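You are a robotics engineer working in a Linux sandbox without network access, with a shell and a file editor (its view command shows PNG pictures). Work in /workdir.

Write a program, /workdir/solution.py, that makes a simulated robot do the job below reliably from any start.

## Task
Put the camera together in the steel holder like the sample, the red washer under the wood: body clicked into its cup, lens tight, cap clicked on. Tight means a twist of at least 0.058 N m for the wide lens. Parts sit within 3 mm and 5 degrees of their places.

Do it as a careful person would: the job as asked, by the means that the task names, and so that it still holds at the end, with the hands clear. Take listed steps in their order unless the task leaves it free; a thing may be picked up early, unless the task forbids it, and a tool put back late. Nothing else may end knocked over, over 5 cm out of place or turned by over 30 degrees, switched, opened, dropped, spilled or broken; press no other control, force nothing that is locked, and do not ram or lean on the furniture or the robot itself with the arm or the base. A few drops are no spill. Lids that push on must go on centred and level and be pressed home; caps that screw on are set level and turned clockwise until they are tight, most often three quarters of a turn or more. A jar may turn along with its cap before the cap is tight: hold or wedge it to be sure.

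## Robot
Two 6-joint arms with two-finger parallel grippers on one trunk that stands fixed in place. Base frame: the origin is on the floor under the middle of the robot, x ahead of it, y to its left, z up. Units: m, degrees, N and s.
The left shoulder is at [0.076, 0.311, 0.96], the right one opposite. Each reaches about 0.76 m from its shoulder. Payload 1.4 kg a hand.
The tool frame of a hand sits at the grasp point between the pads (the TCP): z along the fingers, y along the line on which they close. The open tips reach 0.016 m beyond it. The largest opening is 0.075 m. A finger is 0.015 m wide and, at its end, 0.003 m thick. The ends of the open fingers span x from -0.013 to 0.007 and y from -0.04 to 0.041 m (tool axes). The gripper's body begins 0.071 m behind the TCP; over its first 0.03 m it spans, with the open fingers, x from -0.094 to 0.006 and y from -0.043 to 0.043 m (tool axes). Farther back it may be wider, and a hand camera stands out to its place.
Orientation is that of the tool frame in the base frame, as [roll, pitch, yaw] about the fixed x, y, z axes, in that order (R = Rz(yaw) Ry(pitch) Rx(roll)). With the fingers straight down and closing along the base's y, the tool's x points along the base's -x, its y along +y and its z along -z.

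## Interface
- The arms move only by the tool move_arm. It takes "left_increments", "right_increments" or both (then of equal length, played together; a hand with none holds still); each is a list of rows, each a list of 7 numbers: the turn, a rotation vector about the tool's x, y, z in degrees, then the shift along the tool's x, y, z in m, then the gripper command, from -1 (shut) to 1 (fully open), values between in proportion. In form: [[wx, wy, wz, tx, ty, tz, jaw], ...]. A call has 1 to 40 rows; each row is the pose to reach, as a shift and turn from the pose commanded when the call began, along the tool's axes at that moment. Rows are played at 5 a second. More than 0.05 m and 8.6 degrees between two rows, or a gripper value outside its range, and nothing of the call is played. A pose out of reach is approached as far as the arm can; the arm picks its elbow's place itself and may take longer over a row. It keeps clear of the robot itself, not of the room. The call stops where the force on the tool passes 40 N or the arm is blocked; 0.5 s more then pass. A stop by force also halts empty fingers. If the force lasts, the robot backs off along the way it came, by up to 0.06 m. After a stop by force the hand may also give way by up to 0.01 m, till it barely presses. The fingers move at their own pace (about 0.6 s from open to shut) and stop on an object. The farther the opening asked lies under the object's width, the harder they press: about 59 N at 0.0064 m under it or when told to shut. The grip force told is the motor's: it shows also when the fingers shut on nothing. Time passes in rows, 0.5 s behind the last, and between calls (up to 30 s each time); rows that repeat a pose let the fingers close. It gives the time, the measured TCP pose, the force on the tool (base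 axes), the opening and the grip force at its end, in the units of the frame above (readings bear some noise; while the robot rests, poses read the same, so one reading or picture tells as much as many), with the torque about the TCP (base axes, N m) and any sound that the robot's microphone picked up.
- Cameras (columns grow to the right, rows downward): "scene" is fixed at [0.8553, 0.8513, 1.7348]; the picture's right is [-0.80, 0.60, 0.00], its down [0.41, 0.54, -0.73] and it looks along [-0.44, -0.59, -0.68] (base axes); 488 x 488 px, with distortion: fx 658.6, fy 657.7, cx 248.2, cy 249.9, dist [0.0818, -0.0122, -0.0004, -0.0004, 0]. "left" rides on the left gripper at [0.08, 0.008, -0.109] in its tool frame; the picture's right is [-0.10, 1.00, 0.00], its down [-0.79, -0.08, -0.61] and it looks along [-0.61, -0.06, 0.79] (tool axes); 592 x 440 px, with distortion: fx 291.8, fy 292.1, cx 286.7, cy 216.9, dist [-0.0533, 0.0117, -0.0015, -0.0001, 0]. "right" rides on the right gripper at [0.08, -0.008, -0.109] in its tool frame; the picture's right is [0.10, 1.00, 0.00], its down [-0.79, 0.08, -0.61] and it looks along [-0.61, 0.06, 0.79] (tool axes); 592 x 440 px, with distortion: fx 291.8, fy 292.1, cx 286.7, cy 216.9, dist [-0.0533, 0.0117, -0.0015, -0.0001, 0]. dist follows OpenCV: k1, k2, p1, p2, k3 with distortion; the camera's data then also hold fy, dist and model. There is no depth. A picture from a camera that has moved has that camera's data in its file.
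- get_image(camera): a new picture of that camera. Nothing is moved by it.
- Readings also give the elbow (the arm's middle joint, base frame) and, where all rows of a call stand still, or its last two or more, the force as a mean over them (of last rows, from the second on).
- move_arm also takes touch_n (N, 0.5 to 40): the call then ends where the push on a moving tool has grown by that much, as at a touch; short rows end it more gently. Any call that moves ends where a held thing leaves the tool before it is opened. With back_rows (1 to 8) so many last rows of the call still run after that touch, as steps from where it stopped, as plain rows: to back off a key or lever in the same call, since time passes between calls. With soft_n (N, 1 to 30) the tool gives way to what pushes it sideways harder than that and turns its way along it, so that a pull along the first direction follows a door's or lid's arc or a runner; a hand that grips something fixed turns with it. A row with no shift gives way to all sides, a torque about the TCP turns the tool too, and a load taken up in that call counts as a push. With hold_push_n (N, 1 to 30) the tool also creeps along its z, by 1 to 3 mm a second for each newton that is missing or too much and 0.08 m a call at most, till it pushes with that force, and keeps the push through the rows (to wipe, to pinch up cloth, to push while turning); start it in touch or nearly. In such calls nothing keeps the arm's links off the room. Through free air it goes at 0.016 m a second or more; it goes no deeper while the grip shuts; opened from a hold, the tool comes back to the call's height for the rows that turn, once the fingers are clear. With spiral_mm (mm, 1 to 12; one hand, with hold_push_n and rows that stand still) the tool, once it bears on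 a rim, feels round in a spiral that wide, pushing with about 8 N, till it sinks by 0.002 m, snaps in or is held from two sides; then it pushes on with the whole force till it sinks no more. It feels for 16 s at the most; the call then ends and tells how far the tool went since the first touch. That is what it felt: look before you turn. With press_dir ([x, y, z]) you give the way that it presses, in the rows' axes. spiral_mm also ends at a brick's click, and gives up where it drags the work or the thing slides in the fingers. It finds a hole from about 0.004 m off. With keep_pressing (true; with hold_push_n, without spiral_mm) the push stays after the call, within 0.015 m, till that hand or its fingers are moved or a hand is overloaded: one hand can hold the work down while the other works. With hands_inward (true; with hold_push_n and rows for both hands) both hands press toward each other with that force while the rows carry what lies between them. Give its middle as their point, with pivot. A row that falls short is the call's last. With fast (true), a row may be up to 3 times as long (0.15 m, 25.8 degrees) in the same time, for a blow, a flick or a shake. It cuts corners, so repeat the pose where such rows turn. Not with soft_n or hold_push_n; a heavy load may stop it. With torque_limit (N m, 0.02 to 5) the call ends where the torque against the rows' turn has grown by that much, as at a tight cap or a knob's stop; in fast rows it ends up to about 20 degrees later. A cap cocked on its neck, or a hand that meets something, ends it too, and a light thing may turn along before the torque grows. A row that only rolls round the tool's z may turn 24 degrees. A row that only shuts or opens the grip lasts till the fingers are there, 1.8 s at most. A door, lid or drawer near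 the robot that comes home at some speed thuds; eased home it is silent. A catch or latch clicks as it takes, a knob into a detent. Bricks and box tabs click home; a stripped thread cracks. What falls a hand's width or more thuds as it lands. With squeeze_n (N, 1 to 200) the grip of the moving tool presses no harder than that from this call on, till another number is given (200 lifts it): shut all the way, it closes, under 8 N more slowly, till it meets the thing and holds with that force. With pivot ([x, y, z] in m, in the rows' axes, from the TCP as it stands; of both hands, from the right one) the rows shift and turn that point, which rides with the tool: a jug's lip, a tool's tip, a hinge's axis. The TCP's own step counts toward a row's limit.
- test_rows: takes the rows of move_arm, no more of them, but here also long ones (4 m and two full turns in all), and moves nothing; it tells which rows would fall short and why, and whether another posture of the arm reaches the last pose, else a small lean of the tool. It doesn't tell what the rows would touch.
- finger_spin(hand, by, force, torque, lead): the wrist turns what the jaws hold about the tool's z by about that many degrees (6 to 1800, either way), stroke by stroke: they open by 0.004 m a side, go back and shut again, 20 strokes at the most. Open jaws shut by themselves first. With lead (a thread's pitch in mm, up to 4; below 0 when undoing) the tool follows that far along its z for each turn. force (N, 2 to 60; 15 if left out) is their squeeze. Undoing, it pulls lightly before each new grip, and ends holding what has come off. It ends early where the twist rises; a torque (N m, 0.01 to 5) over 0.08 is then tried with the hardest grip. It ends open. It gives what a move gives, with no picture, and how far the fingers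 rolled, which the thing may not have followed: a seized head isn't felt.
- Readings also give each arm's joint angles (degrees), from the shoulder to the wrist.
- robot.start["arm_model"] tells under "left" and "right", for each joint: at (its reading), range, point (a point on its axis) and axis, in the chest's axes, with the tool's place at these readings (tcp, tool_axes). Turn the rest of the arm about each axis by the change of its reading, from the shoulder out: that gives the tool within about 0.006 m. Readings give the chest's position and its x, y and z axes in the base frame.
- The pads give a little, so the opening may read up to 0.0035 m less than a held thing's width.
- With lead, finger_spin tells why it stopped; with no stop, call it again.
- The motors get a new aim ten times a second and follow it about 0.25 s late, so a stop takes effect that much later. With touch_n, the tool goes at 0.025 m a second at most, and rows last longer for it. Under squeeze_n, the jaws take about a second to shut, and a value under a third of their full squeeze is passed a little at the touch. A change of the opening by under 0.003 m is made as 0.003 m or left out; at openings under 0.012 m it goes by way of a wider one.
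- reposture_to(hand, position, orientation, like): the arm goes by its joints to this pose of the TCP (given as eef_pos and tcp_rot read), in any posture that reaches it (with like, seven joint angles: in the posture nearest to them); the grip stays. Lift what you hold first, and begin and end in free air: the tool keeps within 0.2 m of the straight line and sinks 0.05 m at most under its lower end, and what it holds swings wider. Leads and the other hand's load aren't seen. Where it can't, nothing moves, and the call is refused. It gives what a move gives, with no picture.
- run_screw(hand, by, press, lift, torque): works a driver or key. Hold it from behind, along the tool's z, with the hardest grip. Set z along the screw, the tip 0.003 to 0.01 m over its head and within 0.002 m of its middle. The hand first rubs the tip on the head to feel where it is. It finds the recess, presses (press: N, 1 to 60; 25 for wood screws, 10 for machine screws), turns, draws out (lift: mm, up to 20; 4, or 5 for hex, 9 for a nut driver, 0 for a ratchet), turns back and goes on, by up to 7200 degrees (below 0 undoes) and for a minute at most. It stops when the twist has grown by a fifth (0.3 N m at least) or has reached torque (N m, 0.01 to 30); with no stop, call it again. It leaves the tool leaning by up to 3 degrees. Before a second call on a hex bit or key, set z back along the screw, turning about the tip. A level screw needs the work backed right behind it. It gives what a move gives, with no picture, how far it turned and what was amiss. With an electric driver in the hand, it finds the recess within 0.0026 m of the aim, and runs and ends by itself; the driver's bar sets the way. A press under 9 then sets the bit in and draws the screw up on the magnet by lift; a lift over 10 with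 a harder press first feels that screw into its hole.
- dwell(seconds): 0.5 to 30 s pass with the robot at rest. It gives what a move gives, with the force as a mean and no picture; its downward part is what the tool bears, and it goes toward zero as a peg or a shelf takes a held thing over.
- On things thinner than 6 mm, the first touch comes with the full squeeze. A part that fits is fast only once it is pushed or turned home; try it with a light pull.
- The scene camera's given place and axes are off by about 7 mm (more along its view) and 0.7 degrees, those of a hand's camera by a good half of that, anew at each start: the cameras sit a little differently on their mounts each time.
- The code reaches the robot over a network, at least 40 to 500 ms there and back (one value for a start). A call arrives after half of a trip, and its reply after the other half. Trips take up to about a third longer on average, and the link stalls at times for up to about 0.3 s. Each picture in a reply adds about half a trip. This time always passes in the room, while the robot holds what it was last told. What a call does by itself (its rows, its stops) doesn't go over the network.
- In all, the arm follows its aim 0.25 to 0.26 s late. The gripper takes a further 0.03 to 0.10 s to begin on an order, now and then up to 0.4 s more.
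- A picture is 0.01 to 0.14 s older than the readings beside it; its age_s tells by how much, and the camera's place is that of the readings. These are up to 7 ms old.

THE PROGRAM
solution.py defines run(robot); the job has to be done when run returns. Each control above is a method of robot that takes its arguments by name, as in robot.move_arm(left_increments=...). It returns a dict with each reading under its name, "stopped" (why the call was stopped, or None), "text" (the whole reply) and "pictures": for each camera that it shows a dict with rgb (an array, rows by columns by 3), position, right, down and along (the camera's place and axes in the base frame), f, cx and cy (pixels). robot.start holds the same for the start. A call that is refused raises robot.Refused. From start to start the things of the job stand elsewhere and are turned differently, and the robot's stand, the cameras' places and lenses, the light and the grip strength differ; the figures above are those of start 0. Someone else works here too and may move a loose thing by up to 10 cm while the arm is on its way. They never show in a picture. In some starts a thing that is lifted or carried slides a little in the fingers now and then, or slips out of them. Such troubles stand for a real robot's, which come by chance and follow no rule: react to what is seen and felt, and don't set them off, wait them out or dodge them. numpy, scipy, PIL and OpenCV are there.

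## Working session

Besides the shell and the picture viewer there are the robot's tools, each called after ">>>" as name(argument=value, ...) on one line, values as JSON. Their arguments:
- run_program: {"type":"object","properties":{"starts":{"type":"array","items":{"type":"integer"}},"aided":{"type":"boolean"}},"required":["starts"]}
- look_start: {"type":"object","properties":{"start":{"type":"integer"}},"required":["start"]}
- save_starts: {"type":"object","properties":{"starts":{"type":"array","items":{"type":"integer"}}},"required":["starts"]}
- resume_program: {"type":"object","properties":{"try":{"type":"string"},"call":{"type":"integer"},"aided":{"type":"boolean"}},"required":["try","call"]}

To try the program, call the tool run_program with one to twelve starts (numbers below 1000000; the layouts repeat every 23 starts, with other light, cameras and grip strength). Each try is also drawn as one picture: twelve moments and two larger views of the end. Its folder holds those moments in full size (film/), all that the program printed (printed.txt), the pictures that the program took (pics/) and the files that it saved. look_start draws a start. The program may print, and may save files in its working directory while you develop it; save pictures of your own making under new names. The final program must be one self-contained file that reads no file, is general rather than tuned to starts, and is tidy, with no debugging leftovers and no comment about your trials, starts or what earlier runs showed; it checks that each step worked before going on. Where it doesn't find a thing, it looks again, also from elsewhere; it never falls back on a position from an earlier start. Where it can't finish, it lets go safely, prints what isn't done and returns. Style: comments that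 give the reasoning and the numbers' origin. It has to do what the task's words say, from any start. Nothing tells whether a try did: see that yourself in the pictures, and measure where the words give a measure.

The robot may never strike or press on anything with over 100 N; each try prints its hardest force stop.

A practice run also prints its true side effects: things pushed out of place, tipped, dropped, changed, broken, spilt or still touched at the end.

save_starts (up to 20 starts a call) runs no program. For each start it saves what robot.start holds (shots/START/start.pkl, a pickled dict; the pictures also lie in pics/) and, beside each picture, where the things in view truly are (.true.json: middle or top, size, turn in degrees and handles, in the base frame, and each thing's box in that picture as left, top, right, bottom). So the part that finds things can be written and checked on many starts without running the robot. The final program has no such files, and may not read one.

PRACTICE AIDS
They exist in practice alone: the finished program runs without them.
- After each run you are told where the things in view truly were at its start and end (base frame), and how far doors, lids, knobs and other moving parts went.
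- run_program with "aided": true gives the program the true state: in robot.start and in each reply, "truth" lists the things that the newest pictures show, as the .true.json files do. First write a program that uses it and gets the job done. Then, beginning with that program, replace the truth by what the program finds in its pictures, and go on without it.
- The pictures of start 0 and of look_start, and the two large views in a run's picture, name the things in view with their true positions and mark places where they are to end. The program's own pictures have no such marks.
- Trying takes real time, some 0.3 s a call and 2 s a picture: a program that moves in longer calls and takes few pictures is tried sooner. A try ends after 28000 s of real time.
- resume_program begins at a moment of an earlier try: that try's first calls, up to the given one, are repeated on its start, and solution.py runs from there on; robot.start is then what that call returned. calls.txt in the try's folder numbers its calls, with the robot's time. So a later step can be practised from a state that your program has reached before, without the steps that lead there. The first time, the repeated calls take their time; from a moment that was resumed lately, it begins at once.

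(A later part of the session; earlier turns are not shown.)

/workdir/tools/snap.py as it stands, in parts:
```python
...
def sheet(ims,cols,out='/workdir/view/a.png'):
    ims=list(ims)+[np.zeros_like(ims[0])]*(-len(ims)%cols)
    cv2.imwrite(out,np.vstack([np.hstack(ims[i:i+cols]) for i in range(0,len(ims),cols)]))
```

>>> run_program(starts=[231,232,233,234,235,236,237,238,239,240,241,244])

```text
start 231: the program ran to its end; ended at 1227 s after 434 calls; force stops 0; side effects: none; picture: runs/066_start231/film.png
truly, at the start (base frame, m): grooved cup middle [0.431, 0.081, 0.776], turned 41.0 degrees; red washer middle [0.49, 0.165, 0.767], turned -90.0 degrees; door piece middle [0.43, -0.274, 0.775], turned -112.0 degrees; brass plate middle [0.585, 0.17, 0.767], turned -90.0 degrees; camera body middle [0.43, 0.141, 0.772], turned -60.0 degrees; wide lens middle [0.545, 0.085, 0.766], turned 13.0 degrees; lens cap middle [0.416, -0.021, 0.763], turned 6.0 degrees; white kit board middle [0.545, -0.04, 0.766], turned -90.0 degrees; camera sample middle [0.593, -0.23, 0.788], turned -90.0 degrees; camera holder middle [0.605, -0.04, 0.795], turned -90.0 degrees
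truly, at the end (base frame, m): door piece middle [0.605, -0.039, 0.833], turned 89.0 degrees; brass plate middle [0.605, -0.039, 0.852], turned -52.0 degrees; wide lens middle [0.605, -0.039, 0.862], turned -21.0 degrees; lens cap middle [0.605, -0.039, 0.868], turned 66.0 degrees; camera sample middle [0.593, -0.23, 0.788], turned -90.0 degrees
truly, parts that move: left mouse button turns from 0 (shut) to 2 (open) degrees: -0 at the start, -0 to -0 on the way, -0 at the end; right mouse button turns from 0 (shut) to 2 (open) degrees: -0 at the start, -0 to -0 on the way, -0 at the end; left arrow key slides from 0 (shut) to 2 (open) mm: -0 at the start, -0 to -0 on the way, -0 at the end; right control key slides from 0 (shut) to 2 (open) mm: -0 at the start, -0 to -0 on the way, -0 at the end; right arrow key slides from 0 (shut) to 2 (open) mm: -0 at the start, -0 to -0 on the way, -0 at the end; scroll wheel turns from 0 (shut) to 360 (open) degrees: -0 at the start, -0 to -0 on the way, -0 at the end; camera antenna turns from 0 (shut) to 90 (open) degrees: 1.3 at the start, 1.3 to 1.3 on the way, 1.3 at the end; focus ring turns from 0 (shut) to 120 (open) degrees: 60 at the start, 60 to 60 on the way, 60 at the end

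start 232: the program ran to its end; ended at 1292 s after 476 calls; force stops 0; side effects: none; picture: runs/066_start232/film.png
truly, at the start (base frame, m): grooved cup middle [0.379, 0.032, 0.776], turned -14.0 degrees; red washer middle [0.44, 0.215, 0.767], turned -90.0 degrees; door piece middle [0.425, -0.093, 0.775], turned -80.0 degrees; brass plate middle [0.535, 0.22, 0.767], turned -90.0 degrees; camera body middle [0.436, 0.042, 0.772], turned 48.0 degrees; wide lens middle [0.557, 0.286, 0.766], turned 173.0 degrees; lens cap middle [0.451, 0.161, 0.764], turned -2.0 degrees; camera sample middle [0.543, -0.18, 0.788], turned -90.0 degrees; white kit board middle [0.495, 0.01, 0.766], turned -90.0 degrees; camera holder middle [0.555, 0.01, 0.795], turned -90.0 degrees; left mouse button middle [0.637, 0.419, 0.763], turned to -0.0 degrees (shut 0.0, open 2.0)
truly, at the end (base frame, m): grooved cup middle [0.555, 0.009, 0.788], turned -40.0 degrees; door piece middle [0.555, 0.01, 0.833], turned -91.0 degrees; brass plate middle [0.556, 0.009, 0.852], turned -45.0 degrees; wide lens middle [0.555, 0.009, 0.862], turned 116.0 degrees; lens cap middle [0.556, 0.009, 0.87], turned 21.0 degrees; camera sample middle [0.543, -0.18, 0.788], turned -90.0 degrees
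truly, parts that move: left mouse button turns from 0 (shut) to 2 (open) degrees: -0 at the start, -0 to -0 on the way, -0 at the end; right mouse button turns from 0 (shut) to 2 (open) degrees: -0 at the start, -0 to -0 on the way, -0 at the end; down arrow key slides from 0 (shut) to 2 (open) mm: -0 at the start, -0 to -0 on the way, -0 at the end; left arrow key slides from 0 (shut) to 2 (open) mm: -0 at the start, -0 to -0 on the way, -0 at the end; right control key slides from 0 (shut) to 2 (open) mm: -0 at the start, -0 to -0 on the way, -0 at the end; scroll wheel turns from 0 (shut) to 360 (open) degrees: -0 at the start, -0 to -0 on the way, -0 at the end; camera antenna turns from 0 (shut) to 90 (open) degrees: 1.3 at the start, 1.3 to 1.3 on the way, 1.3 at the end; focus ring turns from 0 (shut) to 120 (open) degrees: 60 at the start, 60 to 60 on the way, 60 at the end

start 233: the program ran to its end; ended at 1278 s after 463 calls; force stops 0; side effects: none; picture: runs/066_start233/film.png
truly, at the start (base frame, m): grooved cup middle [0.383, -0.033, 0.776], turned 8.0 degrees; red washer middle [0.44, 0.215, 0.767], turned -90.0 degrees; door piece middle [0.433, -0.14, 0.775], turned -90.0 degrees; brass plate middle [0.535, 0.22, 0.767], turned -90.0 degrees; camera body middle [0.526, 0.296, 0.772], turned -119.0 degrees; wide lens middle [0.379, 0.154, 0.766], turned 98.0 degrees; lens cap middle [0.466, 0.03, 0.764], turned -160.0 degrees; white kit board middle [0.495, 0.01, 0.766], turned -90.0 degrees; camera holder middle [0.555, 0.01, 0.795], turned -90.0 degrees; camera sample middle [0.543, -0.18, 0.788], turned -90.0 degrees; left mouse button middle [0.637, 0.419, 0.763], turned to -0.0 degrees (shut 0.0, open 2.0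); computer mouse middle [0.662, 0.4, 0.762], turned 120.0 degrees; right mouse button middle [0.657, 0.432, 0.763], turned to -0.0 degrees (shut 0.0, open 2.0)
truly, at the end (base frame, m): grooved cup middle [0.555, 0.011, 0.788], turned 103.0 degrees; door piece middle [0.555, 0.01, 0.833], turned -91.0 degrees; brass plate middle [0.556, 0.011, 0.852], turned -52.0 degrees; wide lens middle [0.555, 0.011, 0.862], turned -22.0 degrees; lens cap middle [0.556, 0.011, 0.87], turned -84.0 degrees; left mouse button middle [0.637, 0.419, 0.763], turned to -0.0 degrees (shut 0.0, open 2.0); camera sample middle [0.543, -0.18, 0.788], turned -90.0 degrees; right mouse button middle [0.657, 0.432, 0.763], turned to -0.0 degrees (shut 0.0, open 2.0)
truly, parts that move: left mouse button turns from 0 (shut) to 2 (open) degrees: -0 at the start, -0 to -0 on the way, -0 at the end; right mouse button turns from 0 (shut) to 2 (open) degrees: -0 at the start, -0 to -0 on the way, -0 at the end; camera antenna turns from 0 (shut) to 90 (open) degrees: 1.3 at the start, 1.3 to 1.3 on the way, 1.3 at the end; space key slides from 0 (shut) to 2 (open) mm: -0 at the start, -0 to -0 on the way, -0 at the end; scroll wheel turns from 0 (shut) to 360 (open) degrees: -0 at the start, -0 to -0 on the way, -0 at the end; focus ring turns from 0 (shut) to 120 (open) degrees: 60 at the start, 60 to 60 on the way, 60 at the end; power bank button slides from 0 (shut) to 2 (open) mm: -0 at the start, -0 to -0 on the way, -0 at the end; right alt key slides from 0 (shut) to 2 (open) mm: -0 at the start, -0 to -0 on the way, -0 at the end
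wood: stopped in row 13 (left hand): the held thing left the tool; the commanded pose is now the measured one

start 234: the program ran to its end; ended at 1284 s after 464 calls; force stops 0; side effects: none; picture: runs/066_start234/film.png
truly, at the start (base frame, m): grooved cup middle [0.546, 0.191, 0.776], turned 11.0 degrees; red washer middle [0.54, 0.115, 0.767], turned -90.0 degrees; door piece middle [0.498, -0.329, 0.775], turned -133.0 degrees; brass plate middle [0.635, 0.12, 0.767], turned -90.0 degrees; camera body middle [0.594, 0.191, 0.772], turned -49.0 degrees; wide lens middle [0.482, -0.026, 0.766], turned -16.0 degrees; lens cap middle [0.485, 0.04, 0.764], turned 83.0 degrees; white kit board middle [0.595, -0.09, 0.766], turned -90.0 degrees
truly, at the end (base frame, m): grooved cup middle [0.655, -0.09, 0.788], turned -30.0 degrees; door piece middle [0.654, -0.09, 0.833], turned 88.0 degrees; brass plate middle [0.655, -0.089, 0.852], turned -92.0 degrees; wide lens middle [0.655, -0.09, 0.862], turned -114.0 degrees; lens cap middle [0.655, -0.09, 0.868], turned 53.0 degrees
truly, parts that move: left mouse button turns from 0 (shut) to 2 (open) degrees: -0 at the start, -0 to -0 on the way, -0 at the end; scroll wheel turns from 0 (shut) to 360 (open) degrees: -0 at the start, -0 to -0 on the way, -0 at the end; right mouse button turns from 0 (shut) to 2 (open) degrees: -0 at the start, -0 to -0 on the way, -0 at the end; right control key slides from 0 (shut) to 2 (open) mm: -0 at the start, -0 to -0 on the way, -0 at the end; left arrow key slides from 0 (shut) to 2 (open) mm: -0 at the start, -0 to -0 on the way, -0 at the end; right alt key slides from 0 (shut) to 2 (open) mm: -0 at the start, -0 to -0 on the way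, -0 at the end; camera antenna turns from 0 (shut) to 90 (open) degrees: 1.3 at the start, 1.3 to 1.3 on the way, 1.3 at the end; focus ring turns from 0 (shut) to 120 (open) degrees: 60 at the start, 60 to 60 on the way, 60 at the end

start 235: the program ran to its end; ended at 1263 s after 461 calls; force stops 0; side effects: none; picture: runs/066_start235/film.png
truly, at the start (base frame, m): grooved cup middle [0.498, 0.087, 0.776], turned -115.0 degrees; red washer middle [0.54, 0.265, 0.767], turned -90.0 degrees; door piece middle [0.533, -0.09, 0.775], turned -90.0 degrees; brass plate middle [0.635, 0.27, 0.767], turned -90.0 degrees; camera body middle [0.468, 0.151, 0.769], turned -77.0 degrees; wide lens middle [0.501, 0.024, 0.766], turned 32.0 degrees; lens cap middle [0.471, -0.08, 0.764], turned -140.0 degrees; white kit board middle [0.595, 0.06, 0.766], turned -90.0 degrees; camera sample middle [0.643, -0.13, 0.788], turned -90.0 degrees
truly, at the end (base frame, m): door piece middle [0.655, 0.06, 0.833], turned 89.0 degrees; brass plate middle [0.656, 0.06, 0.852], turned -72.0 degrees; wide lens middle [0.655, 0.06, 0.862], turned -63.0 degrees; lens cap middle [0.655, 0.06, 0.868], turned -74.0 degrees
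truly, parts that move: left mouse button turns from 0 (shut) to 2 (open) degrees: -0 at the start, -0 to -0 on the way, -0 at the end; right mouse button turns from 0 (shut) to 2 (open) degrees: -0 at the start, -0 to -0 on the way, -0 at the end; left arrow key slides from 0 (shut) to 2 (open) mm: -0 at the start, -0 to -0 on the way, -0 at the end; right control key slides from 0 (shut) to 2 (open) mm: -0 at the start, -0 to -0 on the way, -0 at the end; right alt key slides from 0 (shut) to 2 (open) mm: -0 at the start, -0 to -0 on the way, -0 at the end; camera antenna turns from 0 (shut) to 90 (open) degrees: 1.3 at the start, 1.3 to 1.3 on the way, 1.3 at the end; power bank button slides from 0 (shut) to 2 (open) mm: -0 at the start, -0 to -0 on the way, -0 at the end; space key slides from 0 (shut) to 2 (open) mm: -0 at the start, -0 to -0 on the way, -0 at the end

start 236: the program ran to its end; ended at 1385 s after 503 calls; force stops 0; side effects: none; picture: runs/066_start236/film.png
truly, at the start (base frame, m): grooved cup middle [0.443, -0.005, 0.765], turned 99.0 degrees; red washer middle [0.54, 0.265, 0.767], turned -90.0 degrees; door piece middle [0.497, -0.148, 0.775], turned 77.0 degrees; brass plate middle [0.635, 0.27, 0.767], turned -90.0 degrees; camera body middle [0.537, 0.017, 0.772], turned 156.0 degrees; wide lens middle [0.528, 0.342, 0.766], turned 124.0 degrees; lens cap middle [0.472, 0.179, 0.764], turned 49.0 degrees; white kit board middle [0.595, 0.06, 0.766], turned -90.0 degrees; camera sample middle [0.643, -0.13, 0.788], turned -90.0 degrees
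truly, at the end (base frame, m): door piece middle [0.655, 0.06, 0.833], turned 89.0 degrees; brass plate middle [0.656, 0.06, 0.852], turned -180.0 degrees; wide lens middle [0.656, 0.06, 0.862], turned 4.0 degrees; lens cap middle [0.656, 0.06, 0.868], turned -11.0 degrees
truly, parts that move: left mouse button turns from 0 (shut) to 2 (open) degrees: -0 at the start, -0 to -0 on the way, -0 at the end; right mouse button turns from 0 (shut) to 2 (open) degrees: -0 at the start, -0 to -0 on the way, -0 at the end; left arrow key slides from 0 (shut) to 2 (open) mm: -0 at the start, -0 to -0 on the way, -0 at the end; right control key slides from 0 (shut) to 2 (open) mm: -0 at the start, -0 to -0 on the way, -0 at the end; right arrow key slides from 0 (shut) to 2 (open) mm: -0 at the start, -0 to -0 on the way, -0 at the end; right alt key slides from 0 (shut) to 2 (open) mm: -0 at the start, -0 to -0 on the way, -0 at the end; camera antenna turns from 0 (shut) to 90 (open) degrees: 1.3 at the start, 1.3 to 1.3 on the way, 1.3 at the end; focus ring turns from 0 (shut) to 120 (open) degrees: 60 at the start, 60 to 60 on the way, 60 at the end
cap: the cap has slid in the fingers
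cap: the cap has slid in the fingers

start 237: the program ran to its end; ended at 1296 s after 447 calls; force stops 0; side effects: none; picture: runs/066_start237/film.png
truly, at the start (base frame, m): grooved cup middle [0.413, 0.171, 0.776], turned -163.0 degrees; red washer middle [0.44, 0.115, 0.767], turned -90.0 degrees; door piece middle [0.36, 0.066, 0.774], turned -82.0 degrees; brass plate middle [0.535, 0.12, 0.767], turned -90.0 degrees; camera body middle [0.494, 0.048, 0.772], turned -70.0 degrees; wide lens middle [0.426, -0.335, 0.766], turned 141.0 degrees; lens cap middle [0.363, -0.028, 0.762], turned 11.0 degrees; white kit board middle [0.495, -0.09, 0.766], turned -90.0 degrees; camera holder middle [0.555, -0.09, 0.795], turned -90.0 degrees; camera sample middle [0.543, -0.28, 0.788], turned -90.0 degrees
truly, at the end (base frame, m): grooved cup middle [0.555, -0.091, 0.788], turned 139.0 degrees; door piece middle [0.555, -0.091, 0.833], turned -91.0 degrees; brass plate middle [0.555, -0.091, 0.852], turned -76.0 degrees; wide lens middle [0.555, -0.091, 0.862], turned -158.0 degrees; lens cap middle [0.555, -0.091, 0.868], turned 93.0 degrees; camera sample middle [0.543, -0.28, 0.788], turned -90.0 degrees
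truly, parts that move: left mouse button turns from 0 (shut) to 2 (open) degrees: -0 at the start, -0 to -0 on the way, -0 at the end; right mouse button turns from 0 (shut) to 2 (open) degrees: -0 at the start, -0 to -0 on the way, -0 at the end; down arrow key slides from 0 (shut) to 2 (open) mm: -0 at the start, -0 to -0 on the way, -0 at the end; camera antenna turns from 0 (shut) to 90 (open) degrees: 1.3 at the start, 1.3 to 1.3 on the way, 1.3 at the end; right arrow key slides from 0 (shut) to 2 (open) mm: -0 at the start, -0 to -0 on the way, -0 at the end; scroll wheel turns from 0 (shut) to 360 (open) degrees: -0 at the start, -0 to -0 on the way, -0 at the end; focus ring turns from 0 (shut) to 120 (open) degrees: 60 at the start, 60 to 60 on the way, 60 at the end; space key slides from 0 (shut) to 2 (open) mm: -0 at the start, -0 to -0 on the way, -0 at the end

start 238: the program ran to its end; ended at 1162 s after 436 calls; force stops 0; side effects: none; picture: runs/066_start238/film.png
truly, at the start (base frame, m): grooved cup middle [0.455, 0.204, 0.776], turned 47.0 degrees; red washer middle [0.39, 0.115, 0.767], turned -90.0 degrees; door piece middle [0.383, -0.24, 0.775], turned -90.0 degrees; brass plate middle [0.485, 0.12, 0.767], turned -90.0 degrees; camera body middle [0.387, 0.179, 0.772], turned -160.0 degrees; wide lens middle [0.322, -0.141, 0.766], turned 43.0 degrees; lens cap middle [0.322, -0.314, 0.764], turned -165.0 degrees; white kit board middle [0.445, -0.09, 0.766], turned -90.0 degrees; camera sample middle [0.493, -0.28, 0.788], turned -90.0 degrees; camera holder middle [0.505, -0.09, 0.795], turned -90.0 degrees; left mouse button middle [0.587, 0.319, 0.763], turned to -0.0 degrees (shut 0.0, open 2.0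); left control key middle [0.604, 0.508, 0.759], slid to -0.0 (shut 0.0, open 0.002); function key middle [0.612, 0.491, 0.759], slid to -0.0 (shut 0.0, open 0.002); right mouse button middle [0.607, 0.332, 0.763], turned to -0.0 degrees (shut 0.0, open 2.0); menu key middle [0.62, 0.474, 0.759], slid to -0.0 (shut 0.0, open 0.002); left alt key middle [0.629, 0.454, 0.759], slid to -0.0 (shut 0.0, open 0.002)
truly, at the end (base frame, m): grooved cup middle [0.505, -0.09, 0.788], turned -4.0 degrees; door piece middle [0.505, -0.09, 0.833], turned -91.0 degrees; brass plate middle [0.505, -0.091, 0.852], turned -151.0 degrees; wide lens middle [0.505, -0.09, 0.862], turned -98.0 degrees; lens cap middle [0.505, -0.09, 0.868], turned -158.0 degrees; camera sample middle [0.493, -0.28, 0.788], turned -90.0 degrees; left mouse button middle [0.587, 0.319, 0.763], turned to -0.0 degrees (shut 0.0, open 2.0); computer mouse middle [0.612, 0.3, 0.762], turned 120.0 degrees
truly, parts that move: left mouse button turns from 0 (shut) to 2 (open) degrees: -0 at the start, -0 to -0 on the way, -0 at the end; left control key slides from 0 (shut) to 2 (open) mm: -0 at the start, -0 to -0 on the way, -0 at the end; function key slides from 0 (shut) to 2 (open) mm: -0 at the start, -0 to -0 on the way, -0 at the end; right mouse button turns from 0 (shut) to 2 (open) degrees: -0 at the start, -0 to -0 on the way, -0 at the end; menu key slides from 0 (shut) to 2 (open) mm: -0 at the start, -0 to -0 on the way, -0 at the end; left alt key slides from 0 (shut) to 2 (open) mm: -0 at the start, -0 to -0 on the way, -0 at the end; left shift key slides from 0 (shut) to 2 (open) mm: -0 at the start, -0 to -0 on the way, -0 at the end; letter z key slides from 0 (shut) to 2 (open)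 mm: -0 at the start, -0 to -0 on the way, -0 at the end

start 239: the program ran to its end; ended at 1519 s after 521 calls; force stops 0; side effects: none; picture: runs/066_start239/film.png
truly, at the start (base frame, m): grooved cup middle [0.693, 0.3, 0.776], turned 75.0 degrees; red washer middle [0.54, 0.315, 0.767], turned -90.0 degrees; door piece middle [0.495, -0.08, 0.775], turned -139.0 degrees; brass plate middle [0.635, 0.32, 0.767], turned -90.0 degrees; camera body middle [0.487, 0.159, 0.772], turned 128.0 degrees; wide lens middle [0.46, 0.37, 0.763], turned 11.0 degrees; lens cap middle [0.497, 0.083, 0.764], turned 7.0 degrees; white kit board middle [0.595, 0.11, 0.766], turned -90.0 degrees; camera sample middle [0.643, -0.08, 0.788], turned -90.0 degrees
truly, at the end (base frame, m): door piece middle [0.655, 0.109, 0.833], turned -91.0 degrees; brass plate middle [0.655, 0.109, 0.852], turned -120.0 degrees; wide lens middle [0.655, 0.109, 0.862], turned -118.0 degrees; lens cap middle [0.655, 0.109, 0.868], turned -67.0 degrees
truly, parts that move: left mouse button turns from 0 (shut) to 2 (open) degrees: -0 at the start, -0 to -0 on the way, -0 at the end; right mouse button turns from 0 (shut) to 2 (open) degrees: -0 at the start, -0 to -0 on the way, -0 at the end; camera antenna turns from 0 (shut) to 90 (open) degrees: 1.3 at the start, 1.3 to 1.3 on the way, 1.3 at the end; focus ring turns from 0 (shut) to 120 (open) degrees: 60 at the start, 60 to 60 on the way, 60 at the end; power bank button slides from 0 (shut) to 2 (open) mm: -0 at the start, -0 to -0 on the way, -0 at the end; right arrow key slides from 0 (shut) to 2 (open) mm: -0 at the start, -0 to -0 on the way, -0 at the end; right shift key slides from 0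 (shut) to 2 (open) mm: -0 at the start, -0 to -0 on the way, -0 at the end; mains switch turns from -11 (shut) to 11 (open) degrees: -11 at the start, -11 to -11 on the way, -11 at the end
body: stopped in row 8 (left hand): the held thing left the tool; the commanded pose is now the measured one
body: the body has slid in the fingers
lens: the lens has slid in the fingers

start 240: the program ran to its end; ended at 1295 s after 444 calls; force stops 0; side effects: none; picture: runs/066_start240/film.png
truly, at the start (base frame, m): grooved cup middle [0.539, 0.229, 0.776], turned 51.0 degrees; red washer middle [0.49, 0.165, 0.767], turned -90.0 degrees; door piece middle [0.451, -0.248, 0.775], turned 49.0 degrees; brass plate middle [0.585, 0.17, 0.767], turned -90.0 degrees; camera body middle [0.435, 0.098, 0.772], turned 110.0 degrees; wide lens middle [0.53, -0.037, 0.766], turned -109.0 degrees; lens cap middle [0.411, -0.087, 0.761], turned -133.0 degrees; white kit board middle [0.545, -0.04, 0.766], turned -90.0 degrees; camera sample middle [0.593, -0.23, 0.788], turned -90.0 degrees; camera holder middle [0.605, -0.04, 0.795], turned -90.0 degrees
truly, at the end (base frame, m): door piece middle [0.605, -0.04, 0.833], turned -91.0 degrees; brass plate middle [0.605, -0.04, 0.852], turned -56.0 degrees; wide lens middle [0.605, -0.039, 0.862], turned -130.0 degrees; lens cap middle [0.605, -0.039, 0.87], turned -53.0 degrees; camera sample middle [0.593, -0.23, 0.788], turned -90.0 degrees
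truly, parts that move: left mouse button turns from 0 (shut) to 2 (open) degrees: -0 at the start, -0 to -0 on the way, -0 at the end; right mouse button turns from 0 (shut) to 2 (open) degrees: -0 at the start, -0 to -0 on the way, -0 at the end; right control key slides from 0 (shut) to 2 (open) mm: -0 at the start, -0 to -0 on the way, -0 at the end; right alt key slides from 0 (shut) to 2 (open) mm: -0 at the start, -0 to -0 on the way, -0 at the end; right arrow key slides from 0 (shut) to 2 (open) mm: -0 at the start, -0 to -0 on the way, -0 at the end; space key slides from 0 (shut) to 2 (open) mm: -0 at the start, -0 to -0 on the way, -0 at the end; scroll wheel turns from 0 (shut) to 360 (open) degrees: -0 at the start, -0 to -0 on the way, -0 at the end; camera antenna turns from 0 (shut) to 90 (open) degrees: 1.3 at the start, 1.3 to 1.3 on the way, 1.3 at the end
cup: the cup lies otherwise than was thought
wood: the wood has slid in the fingers
wood: the wood has slid in the fingers

start 241: the program ran to its end; ended at 1208 s after 425 calls; force stops 0; side effects: none; picture: runs/066_start241/film.png
truly, at the start (base frame, m): grooved cup middle [0.464, 0.348, 0.776], turned 12.0 degrees; red washer middle [0.39, 0.265, 0.767], turned -90.0 degrees; door piece middle [0.372, -0.15, 0.775], turned -104.0 degrees; brass plate middle [0.485, 0.27, 0.767], turned -90.0 degrees; camera body middle [0.532, 0.188, 0.772], turned 25.0 degrees; wide lens middle [0.387, -0.019, 0.766], turned -105.0 degrees; lens cap middle [0.331, 0.115, 0.764], turned -151.0 degrees; white kit board middle [0.445, 0.06, 0.766], turned -90.0 degrees; camera sample middle [0.493, -0.13, 0.788], turned -90.0 degrees; camera holder middle [0.505, 0.06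, 0.795], turned -90.0 degrees; left mouse button middle [0.587, 0.469, 0.763], turned to -0.0 degrees (shut 0.0, open 2.0); right mouse button middle [0.607, 0.482, 0.763], turned to -0.0 degrees (shut 0.0, open 2.0)
truly, at the end (base frame, m): door piece middle [0.504, 0.06, 0.833], turned -92.0 degrees; brass plate middle [0.505, 0.06, 0.852], turned 145.0 degrees; wide lens middle [0.505, 0.06, 0.862], turned 176.0 degrees; lens cap middle [0.505, 0.06, 0.87], turned 133.0 degrees; memory card middle [0.614, -0.511, 0.752], turned -75.0 degrees; parts tray middle [0.615, -0.51, 0.755], turned -90.0 degrees; camera sample middle [0.493, -0.13, 0.788], turned -90.0 degrees
truly, parts that move: left mouse button turns from 0 (shut) to 2 (open) degrees: -0 at the start, -0 to -0 on the way, -0 at the end; right mouse button turns from 0 (shut) to 2 (open) degrees: -0 at the start, -0 to -0 on the way, -0 at the end; camera antenna turns from 0 (shut) to 90 (open) degrees: 1.3 at the start, 1.3 to 1.3 on the way, 1.3 at the end; scroll wheel turns from 0 (shut) to 360 (open) degrees: -0 at the start, -0 to -0 on the way, -0 at the end; focus ring turns from 0 (shut) to 120 (open) degrees: 60 at the start, 60 to 60 on the way, 60 at the end; power bank button slides from 0 (shut) to 2 (open) mm: -0 at the start, -0 to -0 on the way, -0 at the end; space key slides from 0 (shut) to 2 (open) mm: -0 at the start, -0 to -0 on the way, -0 at the end; left alt key slides from 0 (shut) to 2 (open) mm: -0 at the start, -0 to -0 on the way, -0 at the end

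start 244: the program ran to its end; ended at 1272 s after 471 calls; force stops 0; side effects: none; picture: runs/066_start244/film.png
truly, at the start (base frame, m): grooved cup middle [0.421, 0.101, 0.776], turned 9.0 degrees; red washer middle [0.49, 0.265, 0.767], turned -90.0 degrees; door piece middle [0.447, -0.165, 0.775], turned -138.0 degrees; brass plate middle [0.585, 0.27, 0.767], turned -90.0 degrees; camera body middle [0.589, 0.348, 0.772], turned 155.0 degrees; wide lens middle [0.527, 0.179, 0.766], turned 150.0 degrees; lens cap middle [0.412, 0.199, 0.761], turned -69.0 degrees; white kit board middle [0.545, 0.06, 0.766], turned -90.0 degrees; camera sample middle [0.593, -0.13, 0.788], turned -90.0 degrees; camera holder middle [0.605, 0.06, 0.795], turned -90.0 degrees
truly, at the end (base frame, m): grooved cup middle [0.605, 0.06, 0.788], turned -25.0 degrees; door piece middle [0.605, 0.06, 0.833], turned 88.0 degrees; brass plate middle [0.605, 0.059, 0.852], turned -54.0 degrees; wide lens middle [0.605, 0.06, 0.862], turned 66.0 degrees; lens cap middle [0.605, 0.06, 0.87], turned -130.0 degrees
truly, parts that move: left mouse button turns from 0 (shut) to 2 (open) degrees: -0 at the start, -0 to -0 on the way, -0 at the end; right mouse button turns from 0 (shut) to 2 (open) degrees: -0 at the start, -0 to -0 on the way, -0 at the end; camera antenna turns from 0 (shut) to 90 (open) degrees: 1.3 at the start, 1.3 to 1.3 on the way, 1.3 at the end; left arrow key slides from 0 (shut) to 2 (open) mm: -0 at the start, -0 to -0 on the way, -0 at the end; right control key slides from 0 (shut) to 2 (open) mm: -0 at the start, -0 to -0 on the way, -0 at the end; focus ring turns from 0 (shut) to 120 (open) degrees: 60 at the start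, 60 to 60 on the way, 60 at the end; power bank button slides from 0 (shut) to 2 (open) mm: -0 at the start, -0 to -0 on the way, -0 at the end; space key slides from 0 (shut) to 2 (open) mm: -0 at the start, -0 to -0 on the way, -0 at the end
```

```bash
cd /workdir; python3 - <<'EOF'
import glob,cv2,numpy as np,json,os
ims=[]
for d in sorted(glob.glob('runs/066_start*')):
    # the last picture of the watching hand (side view) and the last picture of all
    P=sorted(glob.glob(d+'/pics/*.png'),key=lambda f:int(os.path.basename(f).split('_')[0]))
    last=P[-1]; side='left' if 'right' in last else 'right'
    other=[p for p in P if side in p][-1]
    row=[]
    for f in (other,last):
        im=cv2.imread(f); b=im.astype(int); m=(b[...,0]-b[...,2]>50)&(b[...,0]-b[...,1]>25)
        n,l,st,c=cv2.connectedComponentsWithStats(m.astype(np.uint8)); k=1+st[1:,4].argmax() if n>1 else 0
        x,y=c[k].astype(int); h=70 if f==other else 110
        im=np.pad(im,((300,300),(300,300),(0,0)))[y+300-int(1.5*h):y+300+int(.5*h),x+300-h:x+300+h][::-1,::-1]
        im=cv2.resize((255*(im/255.)**.7).astype(np.uint8),(250,250),interpolation=cv2.INTER_CUBIC); row.append(im)
    im=np.ascontiguousarray(np.hstack(row)); cv2.putText(im,d[-3:],(4,18),0,.6,(0,255,255),2); ims.append(im)
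cv2.imwrite('/tmp/sheet.png',np.vstack([np.hstack(ims[i:i+3]) for i in range(0,12,3)]))
EOF
```

```text
(no output)
```

View /tmp/sheet.png

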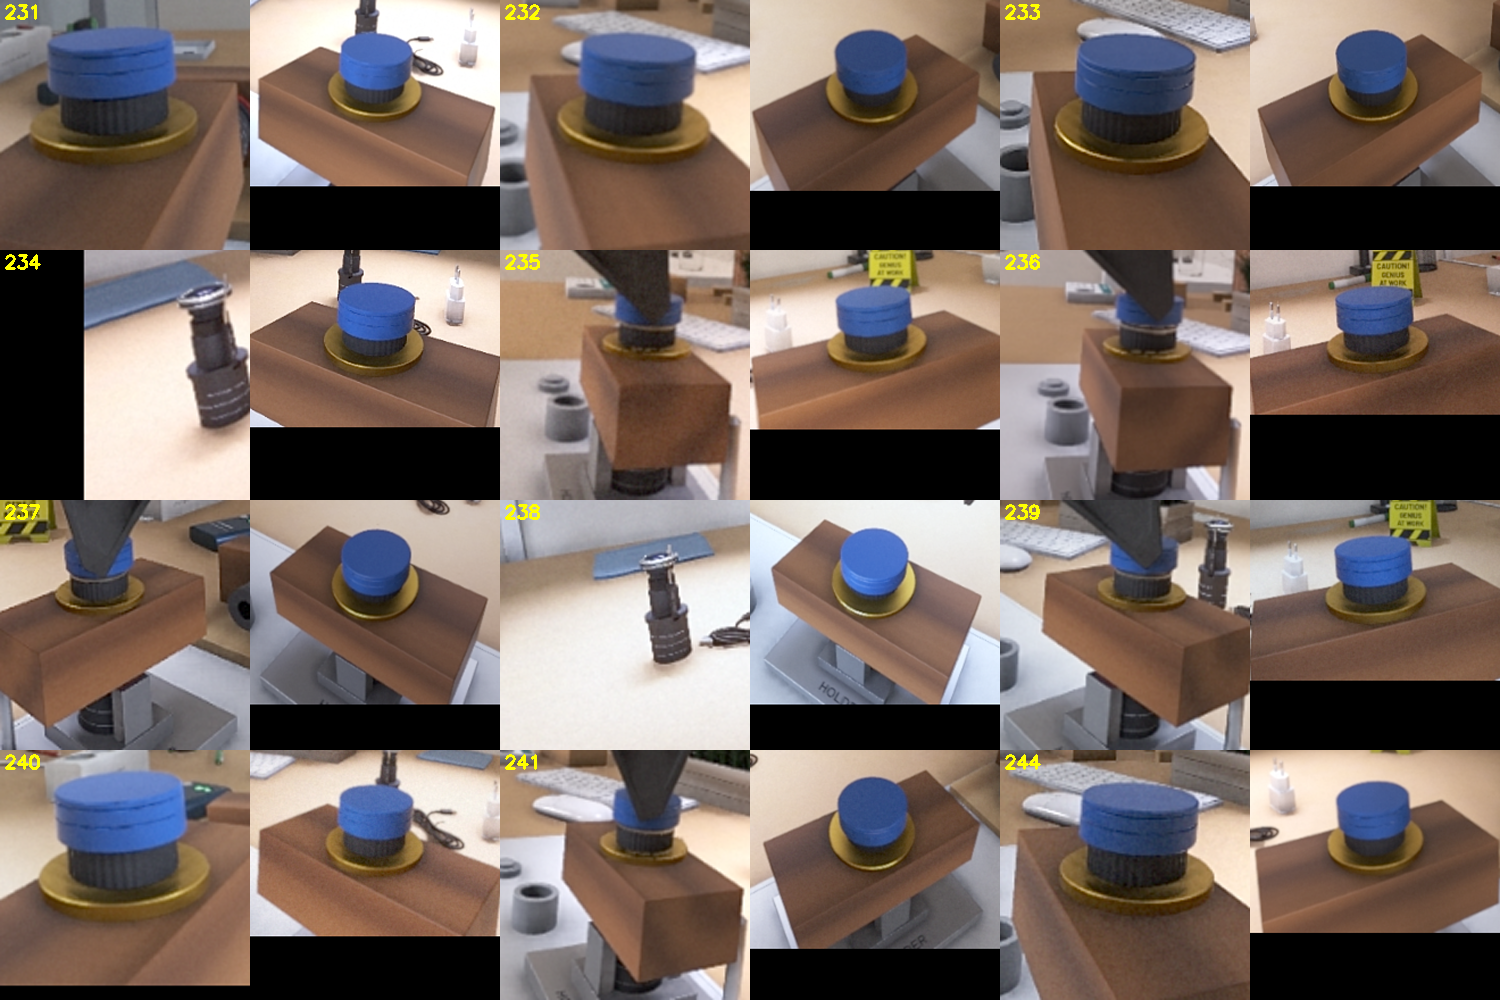

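```bash
cd /workdir && cmp solution.py keep/sol_066.py
```

```text
(no output)
```

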